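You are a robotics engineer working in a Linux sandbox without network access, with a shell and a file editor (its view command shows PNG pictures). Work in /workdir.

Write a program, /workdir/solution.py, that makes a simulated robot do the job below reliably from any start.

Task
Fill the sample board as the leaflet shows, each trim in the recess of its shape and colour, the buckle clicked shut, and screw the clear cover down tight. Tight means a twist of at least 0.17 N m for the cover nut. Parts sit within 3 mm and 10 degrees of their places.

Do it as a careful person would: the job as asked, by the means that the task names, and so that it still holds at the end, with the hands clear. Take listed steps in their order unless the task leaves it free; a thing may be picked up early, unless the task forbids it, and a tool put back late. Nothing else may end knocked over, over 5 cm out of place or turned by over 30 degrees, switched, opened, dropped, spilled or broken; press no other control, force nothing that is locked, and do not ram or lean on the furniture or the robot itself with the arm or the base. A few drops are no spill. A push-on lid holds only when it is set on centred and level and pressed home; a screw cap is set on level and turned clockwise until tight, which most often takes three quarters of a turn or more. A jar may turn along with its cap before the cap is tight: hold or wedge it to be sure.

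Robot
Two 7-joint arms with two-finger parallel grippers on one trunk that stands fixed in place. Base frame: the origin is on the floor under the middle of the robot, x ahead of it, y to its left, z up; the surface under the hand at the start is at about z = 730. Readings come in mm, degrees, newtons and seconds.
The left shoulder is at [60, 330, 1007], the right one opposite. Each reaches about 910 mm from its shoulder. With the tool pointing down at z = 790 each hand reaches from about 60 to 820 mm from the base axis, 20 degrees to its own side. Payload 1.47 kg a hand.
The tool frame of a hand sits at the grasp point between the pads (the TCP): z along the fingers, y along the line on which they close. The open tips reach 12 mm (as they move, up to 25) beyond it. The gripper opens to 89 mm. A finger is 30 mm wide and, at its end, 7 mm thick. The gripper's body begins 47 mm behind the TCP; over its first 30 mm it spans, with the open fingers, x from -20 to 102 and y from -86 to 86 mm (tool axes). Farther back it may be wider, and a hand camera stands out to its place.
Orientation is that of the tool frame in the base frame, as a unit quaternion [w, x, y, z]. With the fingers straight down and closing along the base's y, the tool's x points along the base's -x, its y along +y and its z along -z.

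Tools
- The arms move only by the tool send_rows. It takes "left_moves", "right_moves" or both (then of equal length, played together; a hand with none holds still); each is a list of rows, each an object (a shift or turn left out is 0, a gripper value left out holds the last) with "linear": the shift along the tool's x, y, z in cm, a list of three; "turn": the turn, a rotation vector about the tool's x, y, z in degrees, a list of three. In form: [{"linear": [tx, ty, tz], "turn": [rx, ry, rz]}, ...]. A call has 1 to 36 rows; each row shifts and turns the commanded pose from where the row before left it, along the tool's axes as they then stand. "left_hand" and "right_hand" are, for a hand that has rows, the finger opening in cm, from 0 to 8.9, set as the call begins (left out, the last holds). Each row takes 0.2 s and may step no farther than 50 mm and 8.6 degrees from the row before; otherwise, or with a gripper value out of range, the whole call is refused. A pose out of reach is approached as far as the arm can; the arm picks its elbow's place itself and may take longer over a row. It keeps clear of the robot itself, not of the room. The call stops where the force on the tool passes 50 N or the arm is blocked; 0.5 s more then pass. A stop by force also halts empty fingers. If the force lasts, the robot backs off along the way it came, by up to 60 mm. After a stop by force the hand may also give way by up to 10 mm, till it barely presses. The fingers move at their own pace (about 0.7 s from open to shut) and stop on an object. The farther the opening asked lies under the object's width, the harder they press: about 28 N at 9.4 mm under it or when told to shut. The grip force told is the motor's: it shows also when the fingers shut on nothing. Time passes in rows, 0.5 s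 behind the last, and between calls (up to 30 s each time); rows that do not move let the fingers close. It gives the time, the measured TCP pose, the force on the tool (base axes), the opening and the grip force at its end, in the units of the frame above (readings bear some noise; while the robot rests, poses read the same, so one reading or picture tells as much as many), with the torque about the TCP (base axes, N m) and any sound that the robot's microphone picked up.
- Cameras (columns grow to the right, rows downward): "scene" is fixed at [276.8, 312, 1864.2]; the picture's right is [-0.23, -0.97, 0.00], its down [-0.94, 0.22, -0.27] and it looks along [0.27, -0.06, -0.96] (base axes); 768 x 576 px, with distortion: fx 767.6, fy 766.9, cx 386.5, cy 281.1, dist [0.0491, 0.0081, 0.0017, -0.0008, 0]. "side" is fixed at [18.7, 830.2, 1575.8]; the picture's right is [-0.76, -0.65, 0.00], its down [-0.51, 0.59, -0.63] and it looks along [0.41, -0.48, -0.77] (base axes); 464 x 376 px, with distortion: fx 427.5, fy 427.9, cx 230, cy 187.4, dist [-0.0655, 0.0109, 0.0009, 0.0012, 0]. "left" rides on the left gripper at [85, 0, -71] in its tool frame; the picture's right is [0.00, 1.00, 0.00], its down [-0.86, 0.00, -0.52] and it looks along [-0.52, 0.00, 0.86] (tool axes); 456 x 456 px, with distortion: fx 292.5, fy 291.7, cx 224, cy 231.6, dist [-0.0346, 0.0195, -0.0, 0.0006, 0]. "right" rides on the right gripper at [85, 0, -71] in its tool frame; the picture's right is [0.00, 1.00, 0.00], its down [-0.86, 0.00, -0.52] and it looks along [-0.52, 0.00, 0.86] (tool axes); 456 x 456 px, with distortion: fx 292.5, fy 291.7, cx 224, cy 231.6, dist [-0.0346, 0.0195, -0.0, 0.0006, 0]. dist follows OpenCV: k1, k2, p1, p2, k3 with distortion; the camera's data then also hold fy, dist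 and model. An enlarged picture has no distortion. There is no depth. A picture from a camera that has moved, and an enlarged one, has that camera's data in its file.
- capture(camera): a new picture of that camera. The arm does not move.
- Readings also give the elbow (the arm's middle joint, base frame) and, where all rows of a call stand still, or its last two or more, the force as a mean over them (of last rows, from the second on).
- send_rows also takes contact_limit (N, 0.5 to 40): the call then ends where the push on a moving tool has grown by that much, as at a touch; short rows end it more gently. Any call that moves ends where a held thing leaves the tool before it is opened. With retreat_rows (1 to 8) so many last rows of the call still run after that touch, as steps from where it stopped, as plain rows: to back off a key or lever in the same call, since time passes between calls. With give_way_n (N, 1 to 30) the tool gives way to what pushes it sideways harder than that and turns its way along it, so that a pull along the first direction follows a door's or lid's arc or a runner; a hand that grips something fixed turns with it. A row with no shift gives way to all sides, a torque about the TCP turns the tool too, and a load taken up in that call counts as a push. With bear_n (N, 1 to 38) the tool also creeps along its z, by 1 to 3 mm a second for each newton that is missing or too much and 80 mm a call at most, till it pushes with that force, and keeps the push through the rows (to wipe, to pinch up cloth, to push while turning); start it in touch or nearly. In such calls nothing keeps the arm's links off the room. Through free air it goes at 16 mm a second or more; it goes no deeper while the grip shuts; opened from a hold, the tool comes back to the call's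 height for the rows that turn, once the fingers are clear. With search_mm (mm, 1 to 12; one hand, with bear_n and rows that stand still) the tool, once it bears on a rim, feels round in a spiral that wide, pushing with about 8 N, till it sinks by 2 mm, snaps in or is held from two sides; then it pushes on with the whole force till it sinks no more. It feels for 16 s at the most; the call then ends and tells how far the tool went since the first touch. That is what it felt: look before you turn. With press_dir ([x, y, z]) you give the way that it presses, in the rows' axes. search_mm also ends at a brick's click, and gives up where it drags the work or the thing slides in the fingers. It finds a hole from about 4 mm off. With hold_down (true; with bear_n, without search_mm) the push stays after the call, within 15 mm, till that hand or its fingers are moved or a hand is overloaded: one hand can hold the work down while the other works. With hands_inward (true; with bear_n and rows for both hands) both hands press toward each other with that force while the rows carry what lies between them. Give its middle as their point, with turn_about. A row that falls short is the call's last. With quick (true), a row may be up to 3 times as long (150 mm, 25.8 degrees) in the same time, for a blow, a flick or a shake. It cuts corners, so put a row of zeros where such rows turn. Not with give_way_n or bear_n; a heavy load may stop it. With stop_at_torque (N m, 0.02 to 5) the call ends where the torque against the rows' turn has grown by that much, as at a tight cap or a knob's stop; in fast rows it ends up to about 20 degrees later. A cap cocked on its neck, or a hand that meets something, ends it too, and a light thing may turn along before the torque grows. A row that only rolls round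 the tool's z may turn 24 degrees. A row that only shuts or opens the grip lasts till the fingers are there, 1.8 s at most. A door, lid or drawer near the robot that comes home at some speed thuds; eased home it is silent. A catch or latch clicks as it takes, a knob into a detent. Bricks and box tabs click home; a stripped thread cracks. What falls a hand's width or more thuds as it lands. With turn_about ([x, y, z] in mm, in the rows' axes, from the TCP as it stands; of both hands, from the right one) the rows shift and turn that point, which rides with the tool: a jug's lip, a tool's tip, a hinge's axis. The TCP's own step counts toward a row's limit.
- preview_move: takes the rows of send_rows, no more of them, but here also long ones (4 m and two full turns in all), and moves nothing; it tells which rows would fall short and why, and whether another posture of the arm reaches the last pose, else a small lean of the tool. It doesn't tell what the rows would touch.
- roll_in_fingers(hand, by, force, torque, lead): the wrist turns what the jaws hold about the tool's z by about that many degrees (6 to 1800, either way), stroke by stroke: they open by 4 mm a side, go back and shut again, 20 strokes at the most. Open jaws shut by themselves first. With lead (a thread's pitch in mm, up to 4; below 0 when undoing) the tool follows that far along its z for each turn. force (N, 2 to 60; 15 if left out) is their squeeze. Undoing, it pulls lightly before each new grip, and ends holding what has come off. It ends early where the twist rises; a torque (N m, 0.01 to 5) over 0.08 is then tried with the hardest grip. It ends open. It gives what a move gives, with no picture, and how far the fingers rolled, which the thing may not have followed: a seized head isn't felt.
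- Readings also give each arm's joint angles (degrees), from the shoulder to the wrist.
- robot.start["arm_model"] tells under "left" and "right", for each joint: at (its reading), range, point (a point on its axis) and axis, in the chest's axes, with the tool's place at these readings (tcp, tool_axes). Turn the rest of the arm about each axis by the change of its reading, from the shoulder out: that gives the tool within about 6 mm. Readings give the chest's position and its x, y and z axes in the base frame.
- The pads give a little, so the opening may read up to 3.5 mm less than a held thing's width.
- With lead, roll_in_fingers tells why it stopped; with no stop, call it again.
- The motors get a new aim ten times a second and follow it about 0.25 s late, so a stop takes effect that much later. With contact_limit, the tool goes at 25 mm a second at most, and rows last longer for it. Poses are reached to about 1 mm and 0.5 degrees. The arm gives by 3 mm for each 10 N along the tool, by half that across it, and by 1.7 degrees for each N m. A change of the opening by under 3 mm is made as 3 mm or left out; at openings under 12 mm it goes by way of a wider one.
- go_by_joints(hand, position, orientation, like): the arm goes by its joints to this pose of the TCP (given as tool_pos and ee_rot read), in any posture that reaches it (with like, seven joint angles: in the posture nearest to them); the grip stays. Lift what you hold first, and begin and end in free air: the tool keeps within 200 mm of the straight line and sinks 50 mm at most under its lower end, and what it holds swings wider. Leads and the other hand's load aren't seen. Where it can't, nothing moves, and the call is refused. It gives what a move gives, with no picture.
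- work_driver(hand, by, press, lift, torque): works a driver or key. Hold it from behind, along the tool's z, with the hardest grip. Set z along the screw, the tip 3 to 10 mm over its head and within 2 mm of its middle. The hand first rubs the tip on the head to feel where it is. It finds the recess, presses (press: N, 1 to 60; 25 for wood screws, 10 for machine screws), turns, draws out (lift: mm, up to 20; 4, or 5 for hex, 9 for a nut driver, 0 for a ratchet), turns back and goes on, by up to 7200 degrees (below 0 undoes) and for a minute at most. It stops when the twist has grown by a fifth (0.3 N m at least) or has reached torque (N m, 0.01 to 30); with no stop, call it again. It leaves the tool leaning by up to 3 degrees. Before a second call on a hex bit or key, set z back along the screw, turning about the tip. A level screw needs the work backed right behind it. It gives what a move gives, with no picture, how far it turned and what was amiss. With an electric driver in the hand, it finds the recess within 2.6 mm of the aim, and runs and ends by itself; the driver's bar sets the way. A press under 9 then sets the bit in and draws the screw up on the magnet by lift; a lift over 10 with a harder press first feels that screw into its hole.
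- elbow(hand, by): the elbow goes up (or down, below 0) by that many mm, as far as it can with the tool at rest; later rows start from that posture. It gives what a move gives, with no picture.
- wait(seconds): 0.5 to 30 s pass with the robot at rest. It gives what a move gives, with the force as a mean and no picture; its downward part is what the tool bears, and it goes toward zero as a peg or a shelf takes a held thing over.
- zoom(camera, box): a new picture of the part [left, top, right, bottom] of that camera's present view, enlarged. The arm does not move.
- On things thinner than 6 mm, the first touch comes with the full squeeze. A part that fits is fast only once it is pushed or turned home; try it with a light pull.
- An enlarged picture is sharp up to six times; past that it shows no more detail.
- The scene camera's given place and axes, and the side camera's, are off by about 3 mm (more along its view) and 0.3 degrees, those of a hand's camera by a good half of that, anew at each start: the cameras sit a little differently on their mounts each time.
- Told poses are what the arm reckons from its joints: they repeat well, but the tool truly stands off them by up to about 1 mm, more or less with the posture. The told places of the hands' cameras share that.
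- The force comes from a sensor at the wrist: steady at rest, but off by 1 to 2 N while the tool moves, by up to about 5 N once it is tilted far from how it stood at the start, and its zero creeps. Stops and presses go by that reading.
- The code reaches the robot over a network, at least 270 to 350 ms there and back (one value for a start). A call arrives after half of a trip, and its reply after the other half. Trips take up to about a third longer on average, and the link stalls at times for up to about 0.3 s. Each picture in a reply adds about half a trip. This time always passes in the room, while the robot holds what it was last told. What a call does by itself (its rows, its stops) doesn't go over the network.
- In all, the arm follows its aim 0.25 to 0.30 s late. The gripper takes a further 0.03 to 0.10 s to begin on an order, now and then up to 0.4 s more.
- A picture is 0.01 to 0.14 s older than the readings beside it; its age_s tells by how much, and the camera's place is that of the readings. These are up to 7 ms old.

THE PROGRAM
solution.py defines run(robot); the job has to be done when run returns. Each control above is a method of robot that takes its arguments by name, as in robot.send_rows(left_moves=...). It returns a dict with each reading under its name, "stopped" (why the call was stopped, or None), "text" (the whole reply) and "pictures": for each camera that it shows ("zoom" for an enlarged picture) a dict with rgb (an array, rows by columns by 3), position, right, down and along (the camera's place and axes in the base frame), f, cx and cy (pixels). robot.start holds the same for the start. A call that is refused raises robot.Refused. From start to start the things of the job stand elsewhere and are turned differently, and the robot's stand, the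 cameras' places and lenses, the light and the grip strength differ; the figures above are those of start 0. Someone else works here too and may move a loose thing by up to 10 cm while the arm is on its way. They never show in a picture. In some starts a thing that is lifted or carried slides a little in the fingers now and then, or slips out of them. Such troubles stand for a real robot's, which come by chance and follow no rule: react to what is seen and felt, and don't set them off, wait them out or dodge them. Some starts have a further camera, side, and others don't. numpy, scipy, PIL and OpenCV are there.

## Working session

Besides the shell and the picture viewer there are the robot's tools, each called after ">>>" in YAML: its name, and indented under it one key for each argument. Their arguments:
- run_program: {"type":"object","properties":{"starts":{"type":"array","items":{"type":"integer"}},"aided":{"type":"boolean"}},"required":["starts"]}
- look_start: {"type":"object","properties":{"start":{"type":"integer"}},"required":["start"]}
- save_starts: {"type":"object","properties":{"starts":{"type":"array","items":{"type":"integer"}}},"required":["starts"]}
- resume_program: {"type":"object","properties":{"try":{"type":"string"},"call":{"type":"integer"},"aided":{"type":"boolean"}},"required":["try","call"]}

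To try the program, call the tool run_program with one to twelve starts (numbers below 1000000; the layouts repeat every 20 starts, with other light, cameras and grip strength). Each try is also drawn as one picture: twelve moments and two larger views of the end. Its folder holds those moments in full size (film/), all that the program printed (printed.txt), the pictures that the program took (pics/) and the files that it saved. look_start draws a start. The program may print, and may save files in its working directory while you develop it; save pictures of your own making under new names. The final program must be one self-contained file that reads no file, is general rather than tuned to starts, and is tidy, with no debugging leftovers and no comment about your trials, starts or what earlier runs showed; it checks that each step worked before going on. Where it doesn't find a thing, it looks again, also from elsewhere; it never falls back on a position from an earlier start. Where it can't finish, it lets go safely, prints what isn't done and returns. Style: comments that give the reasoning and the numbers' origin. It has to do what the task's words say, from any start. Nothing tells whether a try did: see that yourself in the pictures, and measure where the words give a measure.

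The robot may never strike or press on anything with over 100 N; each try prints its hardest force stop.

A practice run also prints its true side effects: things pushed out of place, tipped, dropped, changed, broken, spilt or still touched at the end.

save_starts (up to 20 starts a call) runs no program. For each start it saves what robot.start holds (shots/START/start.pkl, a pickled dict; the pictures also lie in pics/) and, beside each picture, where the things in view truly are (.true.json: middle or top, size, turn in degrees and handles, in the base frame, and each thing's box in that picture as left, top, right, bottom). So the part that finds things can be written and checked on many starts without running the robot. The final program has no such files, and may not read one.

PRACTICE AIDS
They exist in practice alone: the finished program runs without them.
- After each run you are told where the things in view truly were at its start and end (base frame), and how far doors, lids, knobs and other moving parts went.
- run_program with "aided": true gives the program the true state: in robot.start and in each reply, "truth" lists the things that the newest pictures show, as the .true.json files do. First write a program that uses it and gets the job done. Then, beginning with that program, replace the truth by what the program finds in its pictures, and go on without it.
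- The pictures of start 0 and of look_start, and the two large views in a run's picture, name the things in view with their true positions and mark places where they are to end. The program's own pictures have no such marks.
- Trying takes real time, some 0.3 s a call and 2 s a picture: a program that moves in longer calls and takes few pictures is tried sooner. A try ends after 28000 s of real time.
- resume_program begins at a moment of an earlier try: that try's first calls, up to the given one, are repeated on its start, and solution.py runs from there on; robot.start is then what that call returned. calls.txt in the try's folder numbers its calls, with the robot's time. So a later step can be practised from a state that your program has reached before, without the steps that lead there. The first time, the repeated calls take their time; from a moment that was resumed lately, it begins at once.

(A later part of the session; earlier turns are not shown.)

```bash
cd /workdir && cat src/f_handler.py
```

```text
# ---------------------------------------------------------------- handling

class Handler:
    """Looks for things, takes them up and puts them down.

    A moving wrist's force reads up to 2 N off, so a touch is taken for one from 3 N on.
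    """

    def __init__(self, robot):
        self.arms = [Arm(robot, side) for side in ("left", "right")]
        self.cameras = [Camera(robot, name) for name in ("scene", "side")
                        if name in robot.start["pictures"]]
        self.bench = Bench()
        self.ready = self.gap_widened = False

    @property
    def fitter(self):
        """The arm nearer to the board."""
        return self.arms[0]

    # ---- moving about

    def stand_back(self, but=None):
        for arm in self.arms:
            if arm is not but and apart(arm.aim, arm.rest) > 10:
                try:
                    self.pass_over(arm, arm.rest)
                finally:
                    if arm.pose[2, 3] > 200:    # going by joints needs free air
                        arm.unfold(arm.rest)

    def travel(self, arm, goal, gap=None):
        """Go to a pose while the other arm rests.  A wound-up arm goes by way of its own rest."""
        unwind = arm.wound_up() and not arm.hold and apart(arm.aim, goal) > 150
        self.stand_back(but=None if unwind else arm)
        if apart(arm.aim, arm.rest) < 10:
            with suppress(arm.robot.Refused):
                arm.set_out(goal)
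        self.pass_over(arm, goal, gap, low=bool(arm.hold) and arm.hold.thing in self.bench.parts)
        arm.raise_elbow()

    def pass_over(self, arm, goal, gap=None, low=False):
        """Go to a pose over all that is in the way."""
        passage = Passage(self.bench, arm, gap or arm.gap)
        route = passage.low_route(goal) if low else passage.high_route(goal)
        if gap is not None and route[0][2, 3] > arm.aim[2, 3] + 8:
            arm.move(route.pop(0))      # the fingers must not move while they are down among things
        # What slips at speed is flung, and a round thing then rolls far.
        pace = 40 if arm.hold is None else 12 if arm.hold.thing.shape.round else 23
        if not arm.move(*route, goal, pace=pace, gap=gap) or norm((goal - arm.pose)[:3, 3]) > 6:
            arm.feel_hold()
            raise Setback(f"the {arm.side} hand did not get where it should")

    def hover(self, arm, tool):
        """A pose 45 mm back along the fingers, or higher where things stand in the way."""
        pose, heights = tool @ shift(z=-45), widen(self.bench.heights(), 10)
        room = self.bench.headroom(heights, apply(pose, hand_points(round(arm.gap))))
        return shift(z=max(8 - room, 0)) @ pose

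    def squarely(self, pose, yaws):
        """The hand straight down at a pose, at the one of two yaws that is easiest on the wrist."""
        return min((pose @ turn(z=yaw) @ DOWN for yaw in yaws),
                   key=lambda tool: abs(self.fitter.linkage.polar(tool)[3] - 180))

    # ---- looking

    def get_ready(self):
        """Find how the cameras sit on their mounts, and which arm has the board at hand."""
        bench, scene = self.bench, self.cameras[0]
        for arm in self.arms:
            plain = arm.calibrate() > 0.85
            arm.unfold(arm.folded)
            if not plain:
                arm.calibrate()     # now against another background
        self.survey()
        self.arms.sort(key=lambda arm: norm(bench.board[:2, 3] - arm.linkage.shoulder))
        # The board, measured by the hand, shows how far the scene camera's told pose is off.
        view = scene.look(bench.board[:3, 3], 200)
        as_told = refine([view], BOARD, bench.board, (9, 9, 4, 0, 0, 3), 4.0)
        self.fitter.true_up(self.measure_board(), bench.board)
        if as_told.support > 0.5:
            scene.error = scene.error @ inv(view.pose) @ bench.board @ inv(as_told.pose) @ view.pose
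        for thing in bench.known():
            thing.forget()
        self.ready = True

    def overviews(self):
        """Pictures of the table: from the fixed cameras, then from each hand as it sweeps round."""
        for camera in self.cameras:
            yield camera.overview(3)
        for arm in self.arms:
            inward = -np.sign(arm.linkage.shoulder[1])
            for heading, distance in ((-20, 400), (15, 330), (50, 400), (35, 580), (5, 560)):
                station = arm.linkage.from_polar(inward * heading, distance, 230, 180)
                self.travel(arm, station, WIDE_OPEN)
                yield arm.look()

    def survey(self, wanted=None):
        """See what has moved, and go on looking until the board and a wanted thing are found.

        After two vain looks for it, and after every three more, it may be hidden from the fixed
        cameras: all pictures are then taken before any guess is followed.
        """
        bench, guess = self.bench, None
        thorough = wanted and len(wanted.not_at) % 3 == 2
        self.stand_back()
        for count, view in enumerate(self.overviews()):
            if count == 0:
                bench.recheck(view)
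            bench.survey(view)
            if not bench.is_laid_out():
                continue
            found = wanted is None or wanted.pose is not None
            if not found and guess is None and wanted is not bench.cover:
                guess = bench.guess_place(view, wanted)
            if not thorough and (found or guess is not None):
                break
        if not bench.is_laid_out():
            raise Setback("the board or the rack is nowhere to be seen")
        if not found:
            wanted.pose = guess
            if guess is None:
                wanted.not_at.clear()
                raise Setback(f"the {wanted.name} is nowhere to be seen")

    def two_views(self, arm, tool, point, radius, gap=None, leaving=False):
        """Pictures of a place from two rolls of the wrist, 70 degrees apart, which give depth."""
        aside = tool @ turn(z=70 if arm.linkage.polar(tool)[3] > 180 else -70)
        views = []
        for pose in (tool, aside) if leaving else (aside, tool):
            self.travel(arm, self.hover(arm, pose), gap)
            views.append(arm.look(point, radius))
        return views

    def wide_views(self, pose, height):
        """Pictures of a large thing from two opposite sides, in which the camera's tilt cancels."""
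        arm, views = self.fitter, []
        for roll in (270, 90) if arm.wrist > 180 else (90, 270):
            self.travel(arm, arm.over(pose, height, roll), WIDE_OPEN)
            views.append(arm.look())
        return views

    def measure_board(self):
        """Measure the whole board with the fitter's camera; gives the pictures."""
        board = shift(z=-self.bench.board[2, 3]) @ self.bench.board
        views = self.wide_views(board, 190)
        fits = [refine_around([view], BOARD, board, 12, (9, 9, 1, 0, 0, 3), 3.0) for view in views]
        if min(fit.support for fit in fits) < 0.55:
            raise Setback("the board is not where it was")
        self.bench.move_board(between(fits[0].pose, fits[1].pose, 0.5))
        return views

    def locate(self, arm, thing, views):
        """Find a thing's exact pose near where it should lie; in doubt, look from behind too."""
        def search(views):
            views = [view.without(others) for view in views]
            for view in views:
                view.slabs = [(hull(solid), solid[:, 2].max()) for solid in bench.slabs()]
            return find_nearby(views, shape, thing.colour, thing.pose)

        bench, shape = self.bench, thing.shape
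        others = [solid for other in bench.known(thing) for solid in other.solids
                  if other.top > thing.middle[2] and other in bench.parts]
        fit = search(views)
        behind = arm.over(thing.pose, 30, np.clip((arm.wrist + 180) % 360, 20, 340))
        if fit.support < 0.62 and arm.reaches(behind):
            views = views + self.two_views(arm, behind, thing.middle, shape.radius + 35, 70)
            fit = best_of([fit, search(views)])
        # The picture on a recess's floor may pass for a thing, but only for one sunk in the board.
        lowest = BOARD_TOP - RECESS_DEPTH if bench.over_board(fit.pose[:3, 3], shape.radius) else 0
        if fit.support < 0.52 or apply(fit.pose, shape.points)[:, 2].min() < lowest - 3:
            thing.lose()
        thing.pose = fit.pose
        bench.guess_clutter([thing.points])
        if shape is TOGGLE and not overturned(thing):
            thing.pose = cross_hole(views, thing.pose)

    # ---- taking and putting down

    def seize(self, arm, thing, grasp):
        """Come down round a thing, see that it is still there, and shut the jaws."""
        shape = KNOB if thing.shape is COVER else thing.shape
        height = np.ptp(apply(thing.pose, shape.points)[:, 2])
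        self.travel(arm, shift(z=height + 8) @ grasp.tool, grasp.gap)
        arm.move(grasp.tool, pace=4, contact_limit=4)
        if arm.pose[2, 3] > grasp.tool[2, 3] + 2.5:
            raise Setback(f"the fingers met something beside the {thing.name}")
        view = arm.look(apply(thing.pose, shape.middle), shape.radius + 6)
        freedom = (3, 3, 0.2, 0, 0, 0 if shape.round else 3)
        fit = refine_around([view], shape, thing.pose, 2, freedom, 1.0)
        if fit.support < 0.35:      # between the fingers it lies in deep shade
            thing.lose()
        arm.grip(0)
        arm.hold = Hold(thing, squared(shape, inv(arm.pose) @ fit.pose), grasp.width)

    def take(self, arm, thing, grasp):
        self.seize(arm, thing, grasp)
        thing.placed = thing.done = False
        thing.not_at.clear()
        arm.rise(15, pace=5)
        arm.feel_hold()

    def put_aside(self, arm, goal):
        thing = arm.hold.thing
        self.travel(arm, shift(z=15) @ arm.bringing(goal))
        arm.lower(goal)
        arm.release()
        arm.rise(30)
        # It settles into its nearest rest; it is measured again before it is taken.
        rest = 90 * round(tilt_of(goal) / 90) if thing.shape.round else 0
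        yaw = bearing(goal[:3, 2]) if rest else yaw_of(goal)
        thing.pose = thing.shape.resting(*thing.middle[:2], 0, yaw, rest)

    def fetch(self, thing, seat):
        """Get a thing into the fitter's hand, held so that it can go to a place on the board.

        Gives that place, turned half round if this suits the wrist better and looks the same.
        """
        bench, planner = self.bench, Planner(self.bench, *self.arms)
        measured, seen_closely = None, False
        for _ in range(20):
            arm, part, grasp, goal = planner.next_carry(thing, bench.board @ seat, seen_closely)
            part.failed.append(grasp.tool)      # stays on the list if a setback comes between
            if measured != (arm, part):         # a hand grasps only what its own camera measured
                radius = part.shape.radius + 20
                views = self.two_views(arm, grasp.tool, part.middle, radius, grasp.gap)
                self.locate(arm, part, views)
                part.failed.pop()
                measured, seen_closely = (arm, part), seen_closely or part is thing
                continue
            if goal is None:
                part.failed.clear()
                part.lose("is where no hand can get at it")
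            self.take(arm, part, grasp)
            part.failed.clear()
            if bench.over_board(goal[:3, 3]):
                return inv(bench.board) @ goal
            self.put_aside(arm, goal)
            measured = None
        raise Setback(f"the {thing.name} could not be got ready")

    def empty_hands(self):
        """Put down what a hand holds: the cover where it came from, a part on the bare table."""
        for arm in self.arms:
            if arm.hold is None:
                continue
            thing = arm.hold.thing
            if arm.gap > 1.5:       # otherwise the jaws have shut on nothing
                pose, spots = thing.pose, list(filter(arm.has_handy, self.bench.free_spots(thing)))
                if spots and thing.shape is not COVER:
                    pose = shift(*spots[0] - thing.middle[:2], -thing.floor) @ pose
                with suppress(Setback):
                    self.pass_over(arm, shift(z=20) @ arm.bringing(pose))
                    arm.rise(-25, pace=2, contact_limit=3)
                arm.grip(arm.gap + RELEASE)
            thing.pose, arm.hold = arm.carried(), None
            thing.forget()

    def widen_gap(self, thing):
        """Push the board 25 mm from the rack, with shut fingers beside a thing between the two."""
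        arm, board = self.fitter, self.bench.board
        y = apply(inv(board), thing.middle)[1]
        y = -np.sign(y) * max(thing.shape.radius + 25 - abs(y), 0)
        beside = board @ shift(BOARD_HALF[0] + 10, y, BOARD_TOP - 5 + tip_reach(0))
        tool = self.squarely(beside, (90, -90))
        self.travel(arm, shift(z=20) @ tool, 0)
        self.gap_widened = True     # once only: the board has to stay within 50 mm of its place
        if arm.move(tool, pace=3, contact_limit=3):
            arm.move(shift(*-27 * board[:3, 0]) @ tool, pace=3, contact_limit=12)
            arm.move(shift(*3 * board[:3, 0]) @ arm.aim)
```

```bash
cd /workdir && cat src/e_bench.py
```

```text
# ---------------------------------------------------------------- the bench

class Thing:
    """A loose thing: what it looks like, where it lies and where on the board it belongs."""

    def __init__(self, name, shape, colour, seat):
        self.name, self.shape, self.colour, self.seat = name, shape, colour, seat
        self.pose = self.last_seen = None
        self.placed = False     # it is on its seat and goes along with the board
        self.done = False       # and is clicked shut or screwed tight, if it has to be
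        self.not_at = []        # where a close look did not find it
        self.failed = []        # the tool's poses in grasps that came to nothing
        self.setbacks = 0

    def lose(self, why="is not where it was"):
        """Give up the place where it was thought to be."""
        self.not_at.append(self.middle)
        self.forget()
        raise Setback(f"the {self.name} {why}")

    def forget(self):
        self.last_seen, self.pose, self.placed, self.done = self.pose, None, False, False

    @property
    def middle(self):
        return apply(self.pose, self.shape.middle)

    @property
    def solids(self):
        return self.shape.at(self.pose)

    @property
    def points(self):
        return apply(self.pose, self.shape.points)

    @property
    def floor(self):
        return self.points[:, 2].min()

    @property
    def top(self):
        return self.points[:, 2].max()

    def has_failed(self, tool):
        """Whether a grasp much like this one has come to nothing."""
        return any(apart(tool, other) < 15 and norm(rotation_of(inv(tool) @ other)) < 20
                   for other in self.failed)

    def overlaps(self, other):
        return depth_inside(hull(other.points), self.points).max() > 0


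class Bench:
    """What lies where on the table."""

    def __init__(self):
        self.chart = Chart(np.array([550, 100]), (430, 830))    # all that the arms can reach
        self.trims = [Thing(*trim) for trim in trims()]
        self.socket = next(trim for trim in self.trims if trim.shape is SOCKET)
        self.plug = Thing("buckle plug", PLUG, "black", self.socket.seat @ PLUG_HOME)
        self.cover = Thing("cover", COVER, "black", shift(z=POST_TOP))
        self.nuts = [Thing(name, NUT, "yellow", shift(*stud, POST_TOP + COVER_THICK))
                     for name, stud in zip(("far cover nut", "near cover nut"), STUDS)]
        self.parts = self.trims + [self.plug] + self.nuts
        self.board = self.rack = self.cover_came_from = None
        self.bare = self.chart.blank() > 0      # cells that show the table or a known thing
        self.floors = self.chart.blank()        # how high a part would rest on each cell
        self.clutter = self.chart.blank()       # how high unknown things may stand there

    def recheck(self, view):
        """Forget all that a picture does not show in its old place."""
        def stays(shape, pose):
            return refine([view], shape, pose, (0.3, 0.3, 0, 0, 0, 0.3), 1.0).support > 0.6

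        self.bare[:] = False
        if self.board is not None and not stays(BOARD, self.board):
            self.board = None
        for thing in self.known():
            if not thing.placed and not stays(thing.shape, thing.pose):
                thing.forget()

    def is_laid_out(self):
        return self.board is not None and self.rack is not None

    def known(self, without=None):
        return [thing for thing in self.parts + [self.cover]
                if thing.pose is not None and thing is not without]

    def move_board(self, pose):
        self.board = pose
        for thing in self.parts + [self.cover]:
            if thing.placed:
                thing.pose = pose @ thing.seat

    def board_edges(self, view, shape, pose):
        """The edges of the board and of the trims that it holds."""
        found = [visible_edges(view, shape, pose)]
        for trim, rim in zip(self.trims, RIMS):
            if trim.placed:
                points, normals = proud_edges(view, trim.shape, pose @ trim.seat)
                found.append((apply(trim.seat, points[::3]), normals[::3]))
            else:
                found.append(recess_edges(view, shape, pose, [rim]))
        return joined(found)

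    def track_board(self, views, carried=()):
        """The board lies loose, so it is measured anew next to each piece of work.

        The trims in it have play, so its recesses have the last word.
        """
        views = [view.without(carried, 0.3) for view in views]
        freedom = (3, 3, 0.3, 0, 0, 1)
        fit = refine_around(views, BOARD, self.board, 6, freedom, 2.0, self.board_edges)
        if fit.support < 0.4:
            raise Setback("the board is not where it was")
        self.move_board(fit.pose)
        solids = [solid for part in self.known(self.cover) for solid in part.solids]
        views = [view.without(solids, 0.3) for view in views]
        fit = refine(views, BOARD, fit.pose, (0.7, 0.7, 0.3, 0, 0, 0.3), 1.0, edges=recess_edges)
        self.move_board(fit.pose)

    def over_board(self, point, inset=0):
        return (abs(apply(inv(self.board), point)[:2]) < BOARD_HALF - inset).all()

    def slabs(self):
        """The board's and the rack's slab, and the rack's rails."""
        return BOARD.at(self.board)[:1] + RACK.at(self.rack)

    def in_gap(self, thing):
        """Whether a thing lies between the board and the rack, where the fingers have no room."""
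        distances = [-depth_inside(hull(slab), thing.middle) for slab in self.slabs()[:2]]
        return min(distances) > -3 and sum(distances) < 40

    def covered(self):
        """Whether any of the cover lies over the board."""
        cover = self.cover.pose
        return cover is not None and any(map(self.over_board, apply(cover, PANE)))

    def floor_under(self, middle, radius):
        """The height on which a patch of that size would rest."""
        return np.percentile(self.chart.read(self.floors, arc(0.7 * radius, centre=middle)), 85)

    def survey(self, view):
        """Look in a picture for all that has no place yet."""
        chart = self.chart
        paints, _ = chart.paints(view, CHART_HEIGHT)
        if not self.bare.any():
            if (board := find_board(view, chart, paints)) is not None:
                self.move_board(board)
            if (rack := find_rack(view, chart, paints)) is not None:
                self.rack = rack
        if not self.is_laid_out():
            return
        if self.cover.pose is None:
            self.cover.pose = find_cover(view, chart, paints, self.over_board)
        flats = self.slabs() + ([] if self.cover.pose is None else self.cover.solids)
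        self.floors = chart.relief(flats)
        table = cv2.drawContours(chart.blank(), large_areas(paints["table"]), -1, 1, cv2.FILLED)
        self.bare |= table * paints["table"] + widen(chart.draw(flats), 12) > 0
        self.find_parts(view, paints)
        self.guess_clutter(view.on_plane(view.project(part.points), CHART_HEIGHT)
                           for part in self.known(self.cover))

    def on_table(self):
        """The bare table with its holes of up to 60 mm, which leaves out the leaflet's pictures."""
        return distance_to(distance_to(self.bare) > 30) > 30

    def explained(self, colours):
        """All that is known to show some colours: the parts and the pictures in their recesses."""
        rims = [rim for rim, trim in zip(RIMS, self.trims) if trim.colour in colours]
        parts = [part for part in self.known(self.cover) if part.colour in colours]
        return [apply(self.board, rim) for rim in rims] + [part.points for part in parts]

    def recognise(self, view, part, mask):
        """A part's pose among the patches of its colour, or None.  A toggle may stand on it."""
        taken, likely, half_width = self.explained([part.colour]), [], part.shape.width / 2
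        toggles = [other.points for other in self.known() if other.shape is TOGGLE]
        view = view.without(taken + toggles)
        taken += [arc(7, centre=place[:2]) for place in part.not_at]
        for middle, radius in patches(self.chart, mask):
            if radius > 0.6 * half_width:
                play, floor = abs(radius - half_width) + 6, self.floor_under(middle, radius)
                likely += match_outline(view, part.shape, part.colour, middle, play, floor, taken)
        fit = best_of(confirm([view], part.shape, rough, (5, 5, 0, 0, 0, 10))
                      for rough in likeliest(likely))
        # Weak likenesses count only until two of them have proved false.
        return fit.pose if fit.support > (0.45 if len(part.not_at) < 2 else 0.6) else None

    def find_parts(self, view, paints):
        """Toggles first, which may stand on the others, then from large to small."""
        missing, on_table = [part for part in self.parts if part.pose is None], self.on_table()
        missing.sort(key=lambda part: (part.shape is not TOGGLE, -part.shape.radius))
        for part in missing:
            part.pose = self.recognise(view, part, paints[part.colour] & on_table)
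        for part, under in itertools.product(missing, self.known(self.cover)):
            if (part.shape is TOGGLE and part.pose is not None and under.shape is not TOGGLE
                    and part.overlaps(under)):
                part.pose = along_sight(view, part.pose, part.middle, under.top - part.floor)

    def guess_place(self, view, part):
        """Where a part that was not recognised is worth a close look, or None.

        It may stand on edge; and in its own recess it looks much like the picture printed there.
        """
        knob = [] if self.cover.pose is None else KNOB.at(self.cover.pose)
        paints, _ = self.chart.paints(view.without(self.explained(PAINTS) + knob, 3), CHART_HEIGHT)
        poses = [part.shape.resting(*middle, self.floor_under(middle, radius), 0)
                 for middle, radius in patches(self.chart, paints[part.colour] & self.on_table())
                 if radius > 0.4 * part.shape.radius]
        if part in self.trims:
            poses.append(self.board @ part.seat)
        poses = [pose for pose in poses
                 if all(apart(pose, shift(*place)) > 5 for place in part.not_at)]
        nearest_to = self.rack if part.last_seen is None else part.last_seen
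        return min(poses, key=lambda pose: apart(pose, nearest_to), default=None)

    def guess_clutter(self, known_outlines):
        """Take whatever else hides the table for a thing that is the taller the wider it is.

        The leaflet rises by less than 2.5 mm for each mm behind its foot, to under 290 mm.
        """
        self.bare |= widen(self.chart.draw(known_outlines), 5) > 0
        behind_the_edge = np.cumsum(widen(self.bare, -10), axis=1) > 0
        other = widen(widen(~self.bare & behind_the_edge, -4), 4)
        self.clutter = other * np.minimum(30 + 2.5 * distance_to(other == 0), 290)

    def heights(self, without=None):
        """How high things stand over each cell of the chart."""
        solids = [solid for thing in self.known(without) for solid in thing.solids]
        if self.cover in self.known(without):
            solids += KNOB.at(self.cover.pose)
        for shape, pose in ((BOARD, self.board), (RACK, self.rack)):
            solids += [] if pose is None else shape.at(pose)
        return np.maximum(self.chart.relief(solids), self.clutter)

    def headroom(self, heights, points):
        """How far some points stay above the heights; negative where they would touch."""
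        return (points[:, 2] - self.chart.read(heights, points)).min()

    def free_spots(self, thing):
        """Other places on the bare table with room for the fingers, near and roomy ones first."""
        room = distance_to(~self.bare | (self.heights(thing) > 0))[::25, ::25].ravel()
        spots = self.chart.places[::25, ::25].reshape(-1, 2)
        ways = norm(spots - thing.middle[:2], axis=1)
        order = np.argsort(ways - 10 * np.minimum(room, 60))
        return [spots[k] for k in order if room[k] > 35 and ways[k] > 30]


# ---------------------------------------------------------------- planning

# The tool's pose, what the jaws span and how wide they open for it.  A "square" grasp is fit
# for seating a thing, a "swing" for standing it up, and a "rough" one only for moving it.
Grasp = namedtuple("Grasp", "tool width gap kind")
Carry = namedtuple("Carry", "arm thing grasp goal")     # goal: the pose in which it is put down

SWING = 75      # near enough to a quarter turn for a toggle or nut to rock upright by itself
ROUGH_COST = 3  # the cheapest grasp is tried first; a plain square one costs 0


def overturned(thing):
    return thing.shape.round and tilt_of(thing.pose) > 45


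def astride(thing, heading, free, lean=0.0, slide=0.0):
    """The tool astride a thing, leaving so much of its foot free, and what the jaws span."""
    tool = level(*apply(thing.pose, thing.shape.handle)[:2], 0, heading) @ DOWN
    sides = apply(inv(tool), thing.points)[:, 1]
    width = round(np.ptp(sides), 1)
    tips = tip_reach(width)
    # A leaning pad holds by its lower corner, whose middle moves out by 0.38 mm a degree.
    tool = tool @ turn(y=-lean) @ shift(-0.38 * lean - slide, sides.min() + width / 2, -tips)
    corners = apply(tool, box((-14, 14), (0,), (tips,)))
    return shift(z=thing.floor + free - corners[:, 2].min()) @ tool, width


def square_grasps(thing):
    """Upright and across an axis, as (cost, tool, width, kind)."""
    shape = thing.shape
    angles = range(0, 360, 15 if shape.round else 180 if shape is PLUG else 90)
    for angle, slide in itertools.product(angles if tilt_of(thing.pose) < 8 else (), (0, 7, -7)):
        tool, width = astride(thing, yaw_of(thing.pose) + angle, shape.free, 0, slide)
        yield abs(slide) / 5 + (angle % 180 > 0 and not shape.round), tool, width, "square"


def swing_grasps(thing):
    """The foot must stand 7 mm out beside the fingers, to touch down first after the swing."""
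    if overturned(thing):
        on_its_head = tilt_of(thing.pose) >= 135
        for heading in range(0, 360, 15) if on_its_head else [bearing(-thing.pose[:3, 2])]:
            foot = apply(inv(astride(thing, heading, 1.5, 5)[0]), thing.points)[:, 0].min()
            yield -10, *astride(thing, heading, 1.5, 5, -FINGER_HALF - 7 - foot), "swing"


def rough_grasps(thing, walls):
    """From any side, also along walls; the more askew the jaws close, the less they are liked."""
    wobbles = [(0, 0, 0), (4, 0, 0), (-4, 0, 0), (0, 0, 4), (0, 0, -4)]
    across = np.transpose([turn(*wobble)[1, :3] for wobble in wobbles])
    first = bearing(thing.pose[:3, 2]) if tilt_of(thing.pose) > 30 else yaw_of(thing.pose)
    along_walls = np.add.outer(walls, (0, 90, 180, 270)).ravel()
    free = max(thing.shape.free - 6, 1.5)
    for heading in np.r_[first + np.arange(0, 360, 15), along_walls]:
        widths = np.ptp(apply(turn(z=-heading), thing.points) @ across, axis=0)
        askew = (1 - widths.min() / widths[0]) / np.radians(4)
        for lean, slide in itertools.product((0, 15, -15, 30, -30), (0, 6, -6, 11, -11)):
            cost = ROUGH_COST + 15 * askew + abs(lean) / 5 + abs(slide) / 4
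            yield cost, *astride(thing, heading, free, lean, slide), "rough"


def width_lost(thing, tool, width):
    """How much less the jaws would span, were the fingers 2.3 mm and 3.8 mm shorter and narrower.

    Their pads end 1.4 mm before their tips, and the rest allows for errors.
    """
    x, y, z = apply(inv(tool) @ thing.pose, thing.shape.skin).T
    depth = np.minimum(tip_reach(width) - z, FINGER_HALF + 1 - abs(x))
    if depth.max() <= 2.3:
        return width, width
    spans = [np.ptp(y[depth > least]) if depth.max() > least else 0 for least in (-1, 2.3, 3.8)]
    return spans[0] - spans[1], spans[0] - spans[2]


def squared(shape, held):
    """A thing's pose in the tool's frame once the jaws have shut.

    They centre it, and align it if it is under 18 degrees askew.
    """
    axis = held[:3, 2 if shape.round else np.argmax(abs(held[1, :3]))]
    wanted = axis * ((1, 0, 1) if shape.round else (0, 1, 0))
    if norm(wanted) > 0.95:
        middle, swing = apply(held, shape.handle), np.degrees(np.cross(axis, wanted))
        held = shift(*middle) @ turn(*swing) @ shift(*-middle) @ held
    sides = apply(held, shape.points)[:, 1]
    return shift(y=-(sides.min() + sides.max()) / 2) @ held


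def stance_for(thing, grasp, held):
    """How a thing is set down at the origin: as nearly upright as the hand can bring it."""
    pose = turn(z=-yaw_of(grasp.tool)) @ grasp.tool @ turn(y=SWING * (grasp.kind == "swing")) @ held
    if not overturned(thing):
        # The last 15 degrees it settles by itself; the hand leans by 35 at most.
        axis = np.cross(pose[:3, 2], (0, 0, 1))
        pose = turn(*axis / (norm(axis) + 1e-9) * np.clip(tilt_of(pose) - 15, 0, 35)) @ pose
    x, y, _ = apply(pose, thing.shape.middle)
    return shift(-x, -y, -apply(pose, thing.shape.points)[:, 2].min()) @ pose


class Planner:
    """Chooses the next carry.  One arm, the fitter, works on the board; the other only fetches."""

    def __init__(self, bench, fitter, helper):
        self.bench, self.fitter, self.arms = bench, fitter, (fitter, helper)

    def next_carry(self, thing, goal, seen_closely):
        """The carry that takes a thing to its goal, or else one that prepares for it.

        First what lies on it or astray on the board is moved; if it cannot go directly, it is
        put down where it can be taken better; and failing that, its neighbours make room.
        """
        def distance(other):
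            return norm(other.middle - thing.middle)

        bench = self.bench
        loose = [other for other in bench.known(thing) if other in bench.parts and not other.placed]
        loose.sort(key=distance)
        in_the_way = [other for other in loose if bench.over_board(other.middle)
                      or (other.overlaps(thing) and other.top > thing.top)]
        # Seated trims come last, and only those within a finger's width; a shut buckle stays.
        seated = [trim for trim in bench.trims if trim.placed and trim is not bench.socket
                  and distance(trim) < trim.shape.width / 2 + thing.shape.radius + FINGER_HALF]
        neighbours = [other for other in loose if distance(other) < 80]
        neighbours += sorted(seated, key=lambda trim: distance(trim) - trim.top)
        direct = self.direct(thing, goal) if len(thing.failed) < 3 else ()
        plans = itertools.chain(*map(self.aside, in_the_way), direct, self.aside(thing),
                                *map(self.aside, neighbours if seen_closely else ()))
        return next(plans, None) or self.mere_look(thing)

    def with_room(self, thing, ways):
        """The grasps that still hold once they are raised clear of all else, the plainest first."""
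        heights, ways, found = self.bench.heights(thing), list(ways), []
        # In tighter places the jaws open less and keep a smaller margin, at a cost.
        for tightness, margin, play in ((0, 7, 12), (1, 4, 10), (3, 2, 6)):
            widened = widen(heights, margin)
            for cost, tool, width, kind in ways:
                gaps = width + play, width + (2 * margin - 4)
                hand = np.vstack([hand_points(round(gap)) for gap in gaps])
                rise = max(0.3 - self.bench.headroom(widened, apply(tool, hand)), 0)
                if rise > thing.top - thing.floor or thing.has_failed(tool):
                    continue
                tool = shift(z=rise) @ tool
                surely_lost, maybe_lost = width_lost(thing, tool, width)
                if maybe_lost >= 1.5:
                    cost, kind = max(cost, ROUGH_COST), "rough"
                if surely_lost < 2.5:
                    found.append((cost + tightness + rise + min(maybe_lost, 8),
                                  Grasp(tool, width, width + play, kind)))
        return [grasp for _, grasp in sorted(found, key=lambda entry: entry[0])]

    def can_let_go(self, arm, tool, grasp, heights):
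        """Finger tips may come down on the board; the trim then falls the last 3 mm."""
        hand = apply(tool, hand_points(grasp.width + RELEASE))
        return self.bench.headroom(heights, hand) > -3.5 and arm.reaches(tool)

    def direct(self, thing, goal):
        """Carries to the goal itself.  A round thing looks the same when turned half round."""
        heights = widen(self.bench.heights(thing), 2)
        for grasp in self.with_room(thing, square_grasps(thing)):
            if grasp.kind == "square" and self.fitter.reaches(grasp.tool):
                held = squared(thing.shape, inv(grasp.tool) @ thing.pose)
                for end in [goal, goal @ turn(z=180)] if thing.shape.round else [goal]:
                    if self.can_let_go(self.fitter, end @ inv(held), grasp, heights):
                        yield Carry(self.fitter, thing, grasp, end)

    def aside(self, thing):
        """Carries to a free spot from which the fitter can take the thing as it likes."""
        bench = self.bench
        heights = widen(bench.heights(thing), 8)
        spots = list(filter(self.fitter.has_handy, bench.free_spots(thing)))
        ways = itertools.chain(swing_grasps(thing), square_grasps(thing),
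                               rough_grasps(thing, [yaw_of(bench.board), yaw_of(bench.rack)]))
        # After a grasp that came to nothing, the other arm has the first turn.
        arms = self.arms[::-1] if len(thing.failed) % 2 else self.arms
        for grasp, arm in itertools.product(self.with_room(thing, ways), arms):
            if not arm.reaches(grasp.tool):
                continue
            held = squared(thing.shape, inv(grasp.tool) @ thing.pose)
            stance = stance_for(thing, grasp, held)
            for spot, roll in itertools.product(list(filter(arm.has_handy, spots))[:40],
                                                (135, 225, 90, 270, 180)):
                end = level(*spot, 0, bearing(spot - arm.linkage.shoulder) + roll) @ stance
                if self.can_let_go(arm, end @ inv(held), grasp, heights):
                    yield Carry(arm, thing, grasp, end)

    def mere_look(self, thing):
        """A stand-in for a carry, without a goal: it only brings a hand's camera over the thing."""
        for lean, arm in itertools.product((0, 20, -20), self.arms):
            tool = arm.over(thing.pose, 30) @ turn(y=lean)
            if arm.reaches(tool):
                return Carry(arm, thing, Grasp(tool, 0, 60, None), None)
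        return thing.lose("is out of reach")


def cheapest_lanes(costs):
    """A lane for each station, from the middle one back to it, changing by three at the most.

    The costs come by station and lane.  Lanes lie half as far apart as stations.
    """
    lanes = np.arange(costs.shape[1])
    middle, changes = len(lanes) // 2, abs(lanes[:, None] - lanes)
    lengths = np.where(changes <= 3, np.hypot(1, changes / 2), np.inf)
    totals, ways = np.where(lanes == middle, 0, np.inf), lanes[:, None]
    for before, after in zip(costs, costs[1:]):
        onward = totals + lengths * np.maximum(before, after[:, None])
        totals, ways = onward.min(1), np.c_[ways[onward.argmin(1)], lanes]
    return ways[middle]


class Passage:
    """Finds a hand's way across the bench, keeping 12 mm beside all that it does not pass over."""

    def __init__(self, bench, arm, gap):
        self.bench, self.arm = bench, arm
        self.ground = bench.heights(arm.hold and arm.hold.thing)
        self.heights = widen(self.ground, 12)
        self.load = [apply(arm.hold.pose, arm.hold.thing.shape.points)] if arm.hold else []
        self.outline = np.vstack([hand_points(round(arm.gap)), hand_points(round(gap)), *self.load])

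    def headroom(self, tool):
        return self.bench.headroom(self.heights, apply(tool, self.outline))

    def profile(self, route):
        """For each pose, the tool's least height on the stretches before and behind it."""
        def least_height(first, last):
            poses = (between(first, last, share) for share in np.linspace(0, 1, 5))
            return max(pose[2, 3] - self.headroom(pose) for pose in poses)

        heights = list(map(least_height, route, route[1:]))
        return np.maximum(heights[:1] + heights, heights + heights[-1:])

    def high_route(self, goal):
        """The direct way, raised where it has under 12 mm to spare, with the dips bridged."""
        route = self.arm.route(goal, 70)
        needs = self.profile(route) + 12
        arch = np.minimum(np.maximum.accumulate(needs), np.maximum.accumulate(needs[::-1])[::-1])
        return [shift(z=max(z - pose[2, 3], 0)) @ pose for pose, z in zip(route, arch)]

    def low_route(self, goal, spare=8.0):
        """The way on which a part would fall least: close over the ground, round rack and posts.

        From a height or off an edge it would turn over or roll, perhaps off the table.
        """
        def risk(tool, aside):
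            spot, load = tool[:2, 3], apply(tool, *self.load)
            # A detour stays in easy reach and 80 mm from the table's edge.
            if aside and not (arm.has_handy(spot) and chart.read(inland, spot) > 80):
                return np.inf
            foot = load[:, 2].min() - self.headroom(tool) + spare
            return (foot - chart.read(self.ground, load).min()) ** 2

        arm, chart, inland = self.arm, self.bench.chart, distance_to(~self.bench.on_table())
        lanes = {aside: arm.route(goal, 22, aside) for aside in range(-132, 133, 11)}
        risks = np.transpose([[risk(tool, aside) for tool in lanes[aside]] for aside in lanes])
        route = [poses[lane] for poses, lane in zip(zip(*lanes.values()), cheapest_lanes(risks))]
        needs = self.profile(route) + spare
        needs[[0, -1]] = np.maximum(needs[[0, -1]], (arm.aim[2, 3], goal[2, 3]))
        # The arm lags and rounds off corners, so it climbs and sinks on ramps of 30 degrees.
        stations = np.arange(len(route))
        ramps = (needs - 12 * abs(stations[:, None] - stations)).max(1)
        return [shift(z=z - pose[2, 3]) @ pose for pose, z in zip(route, ramps)]
```

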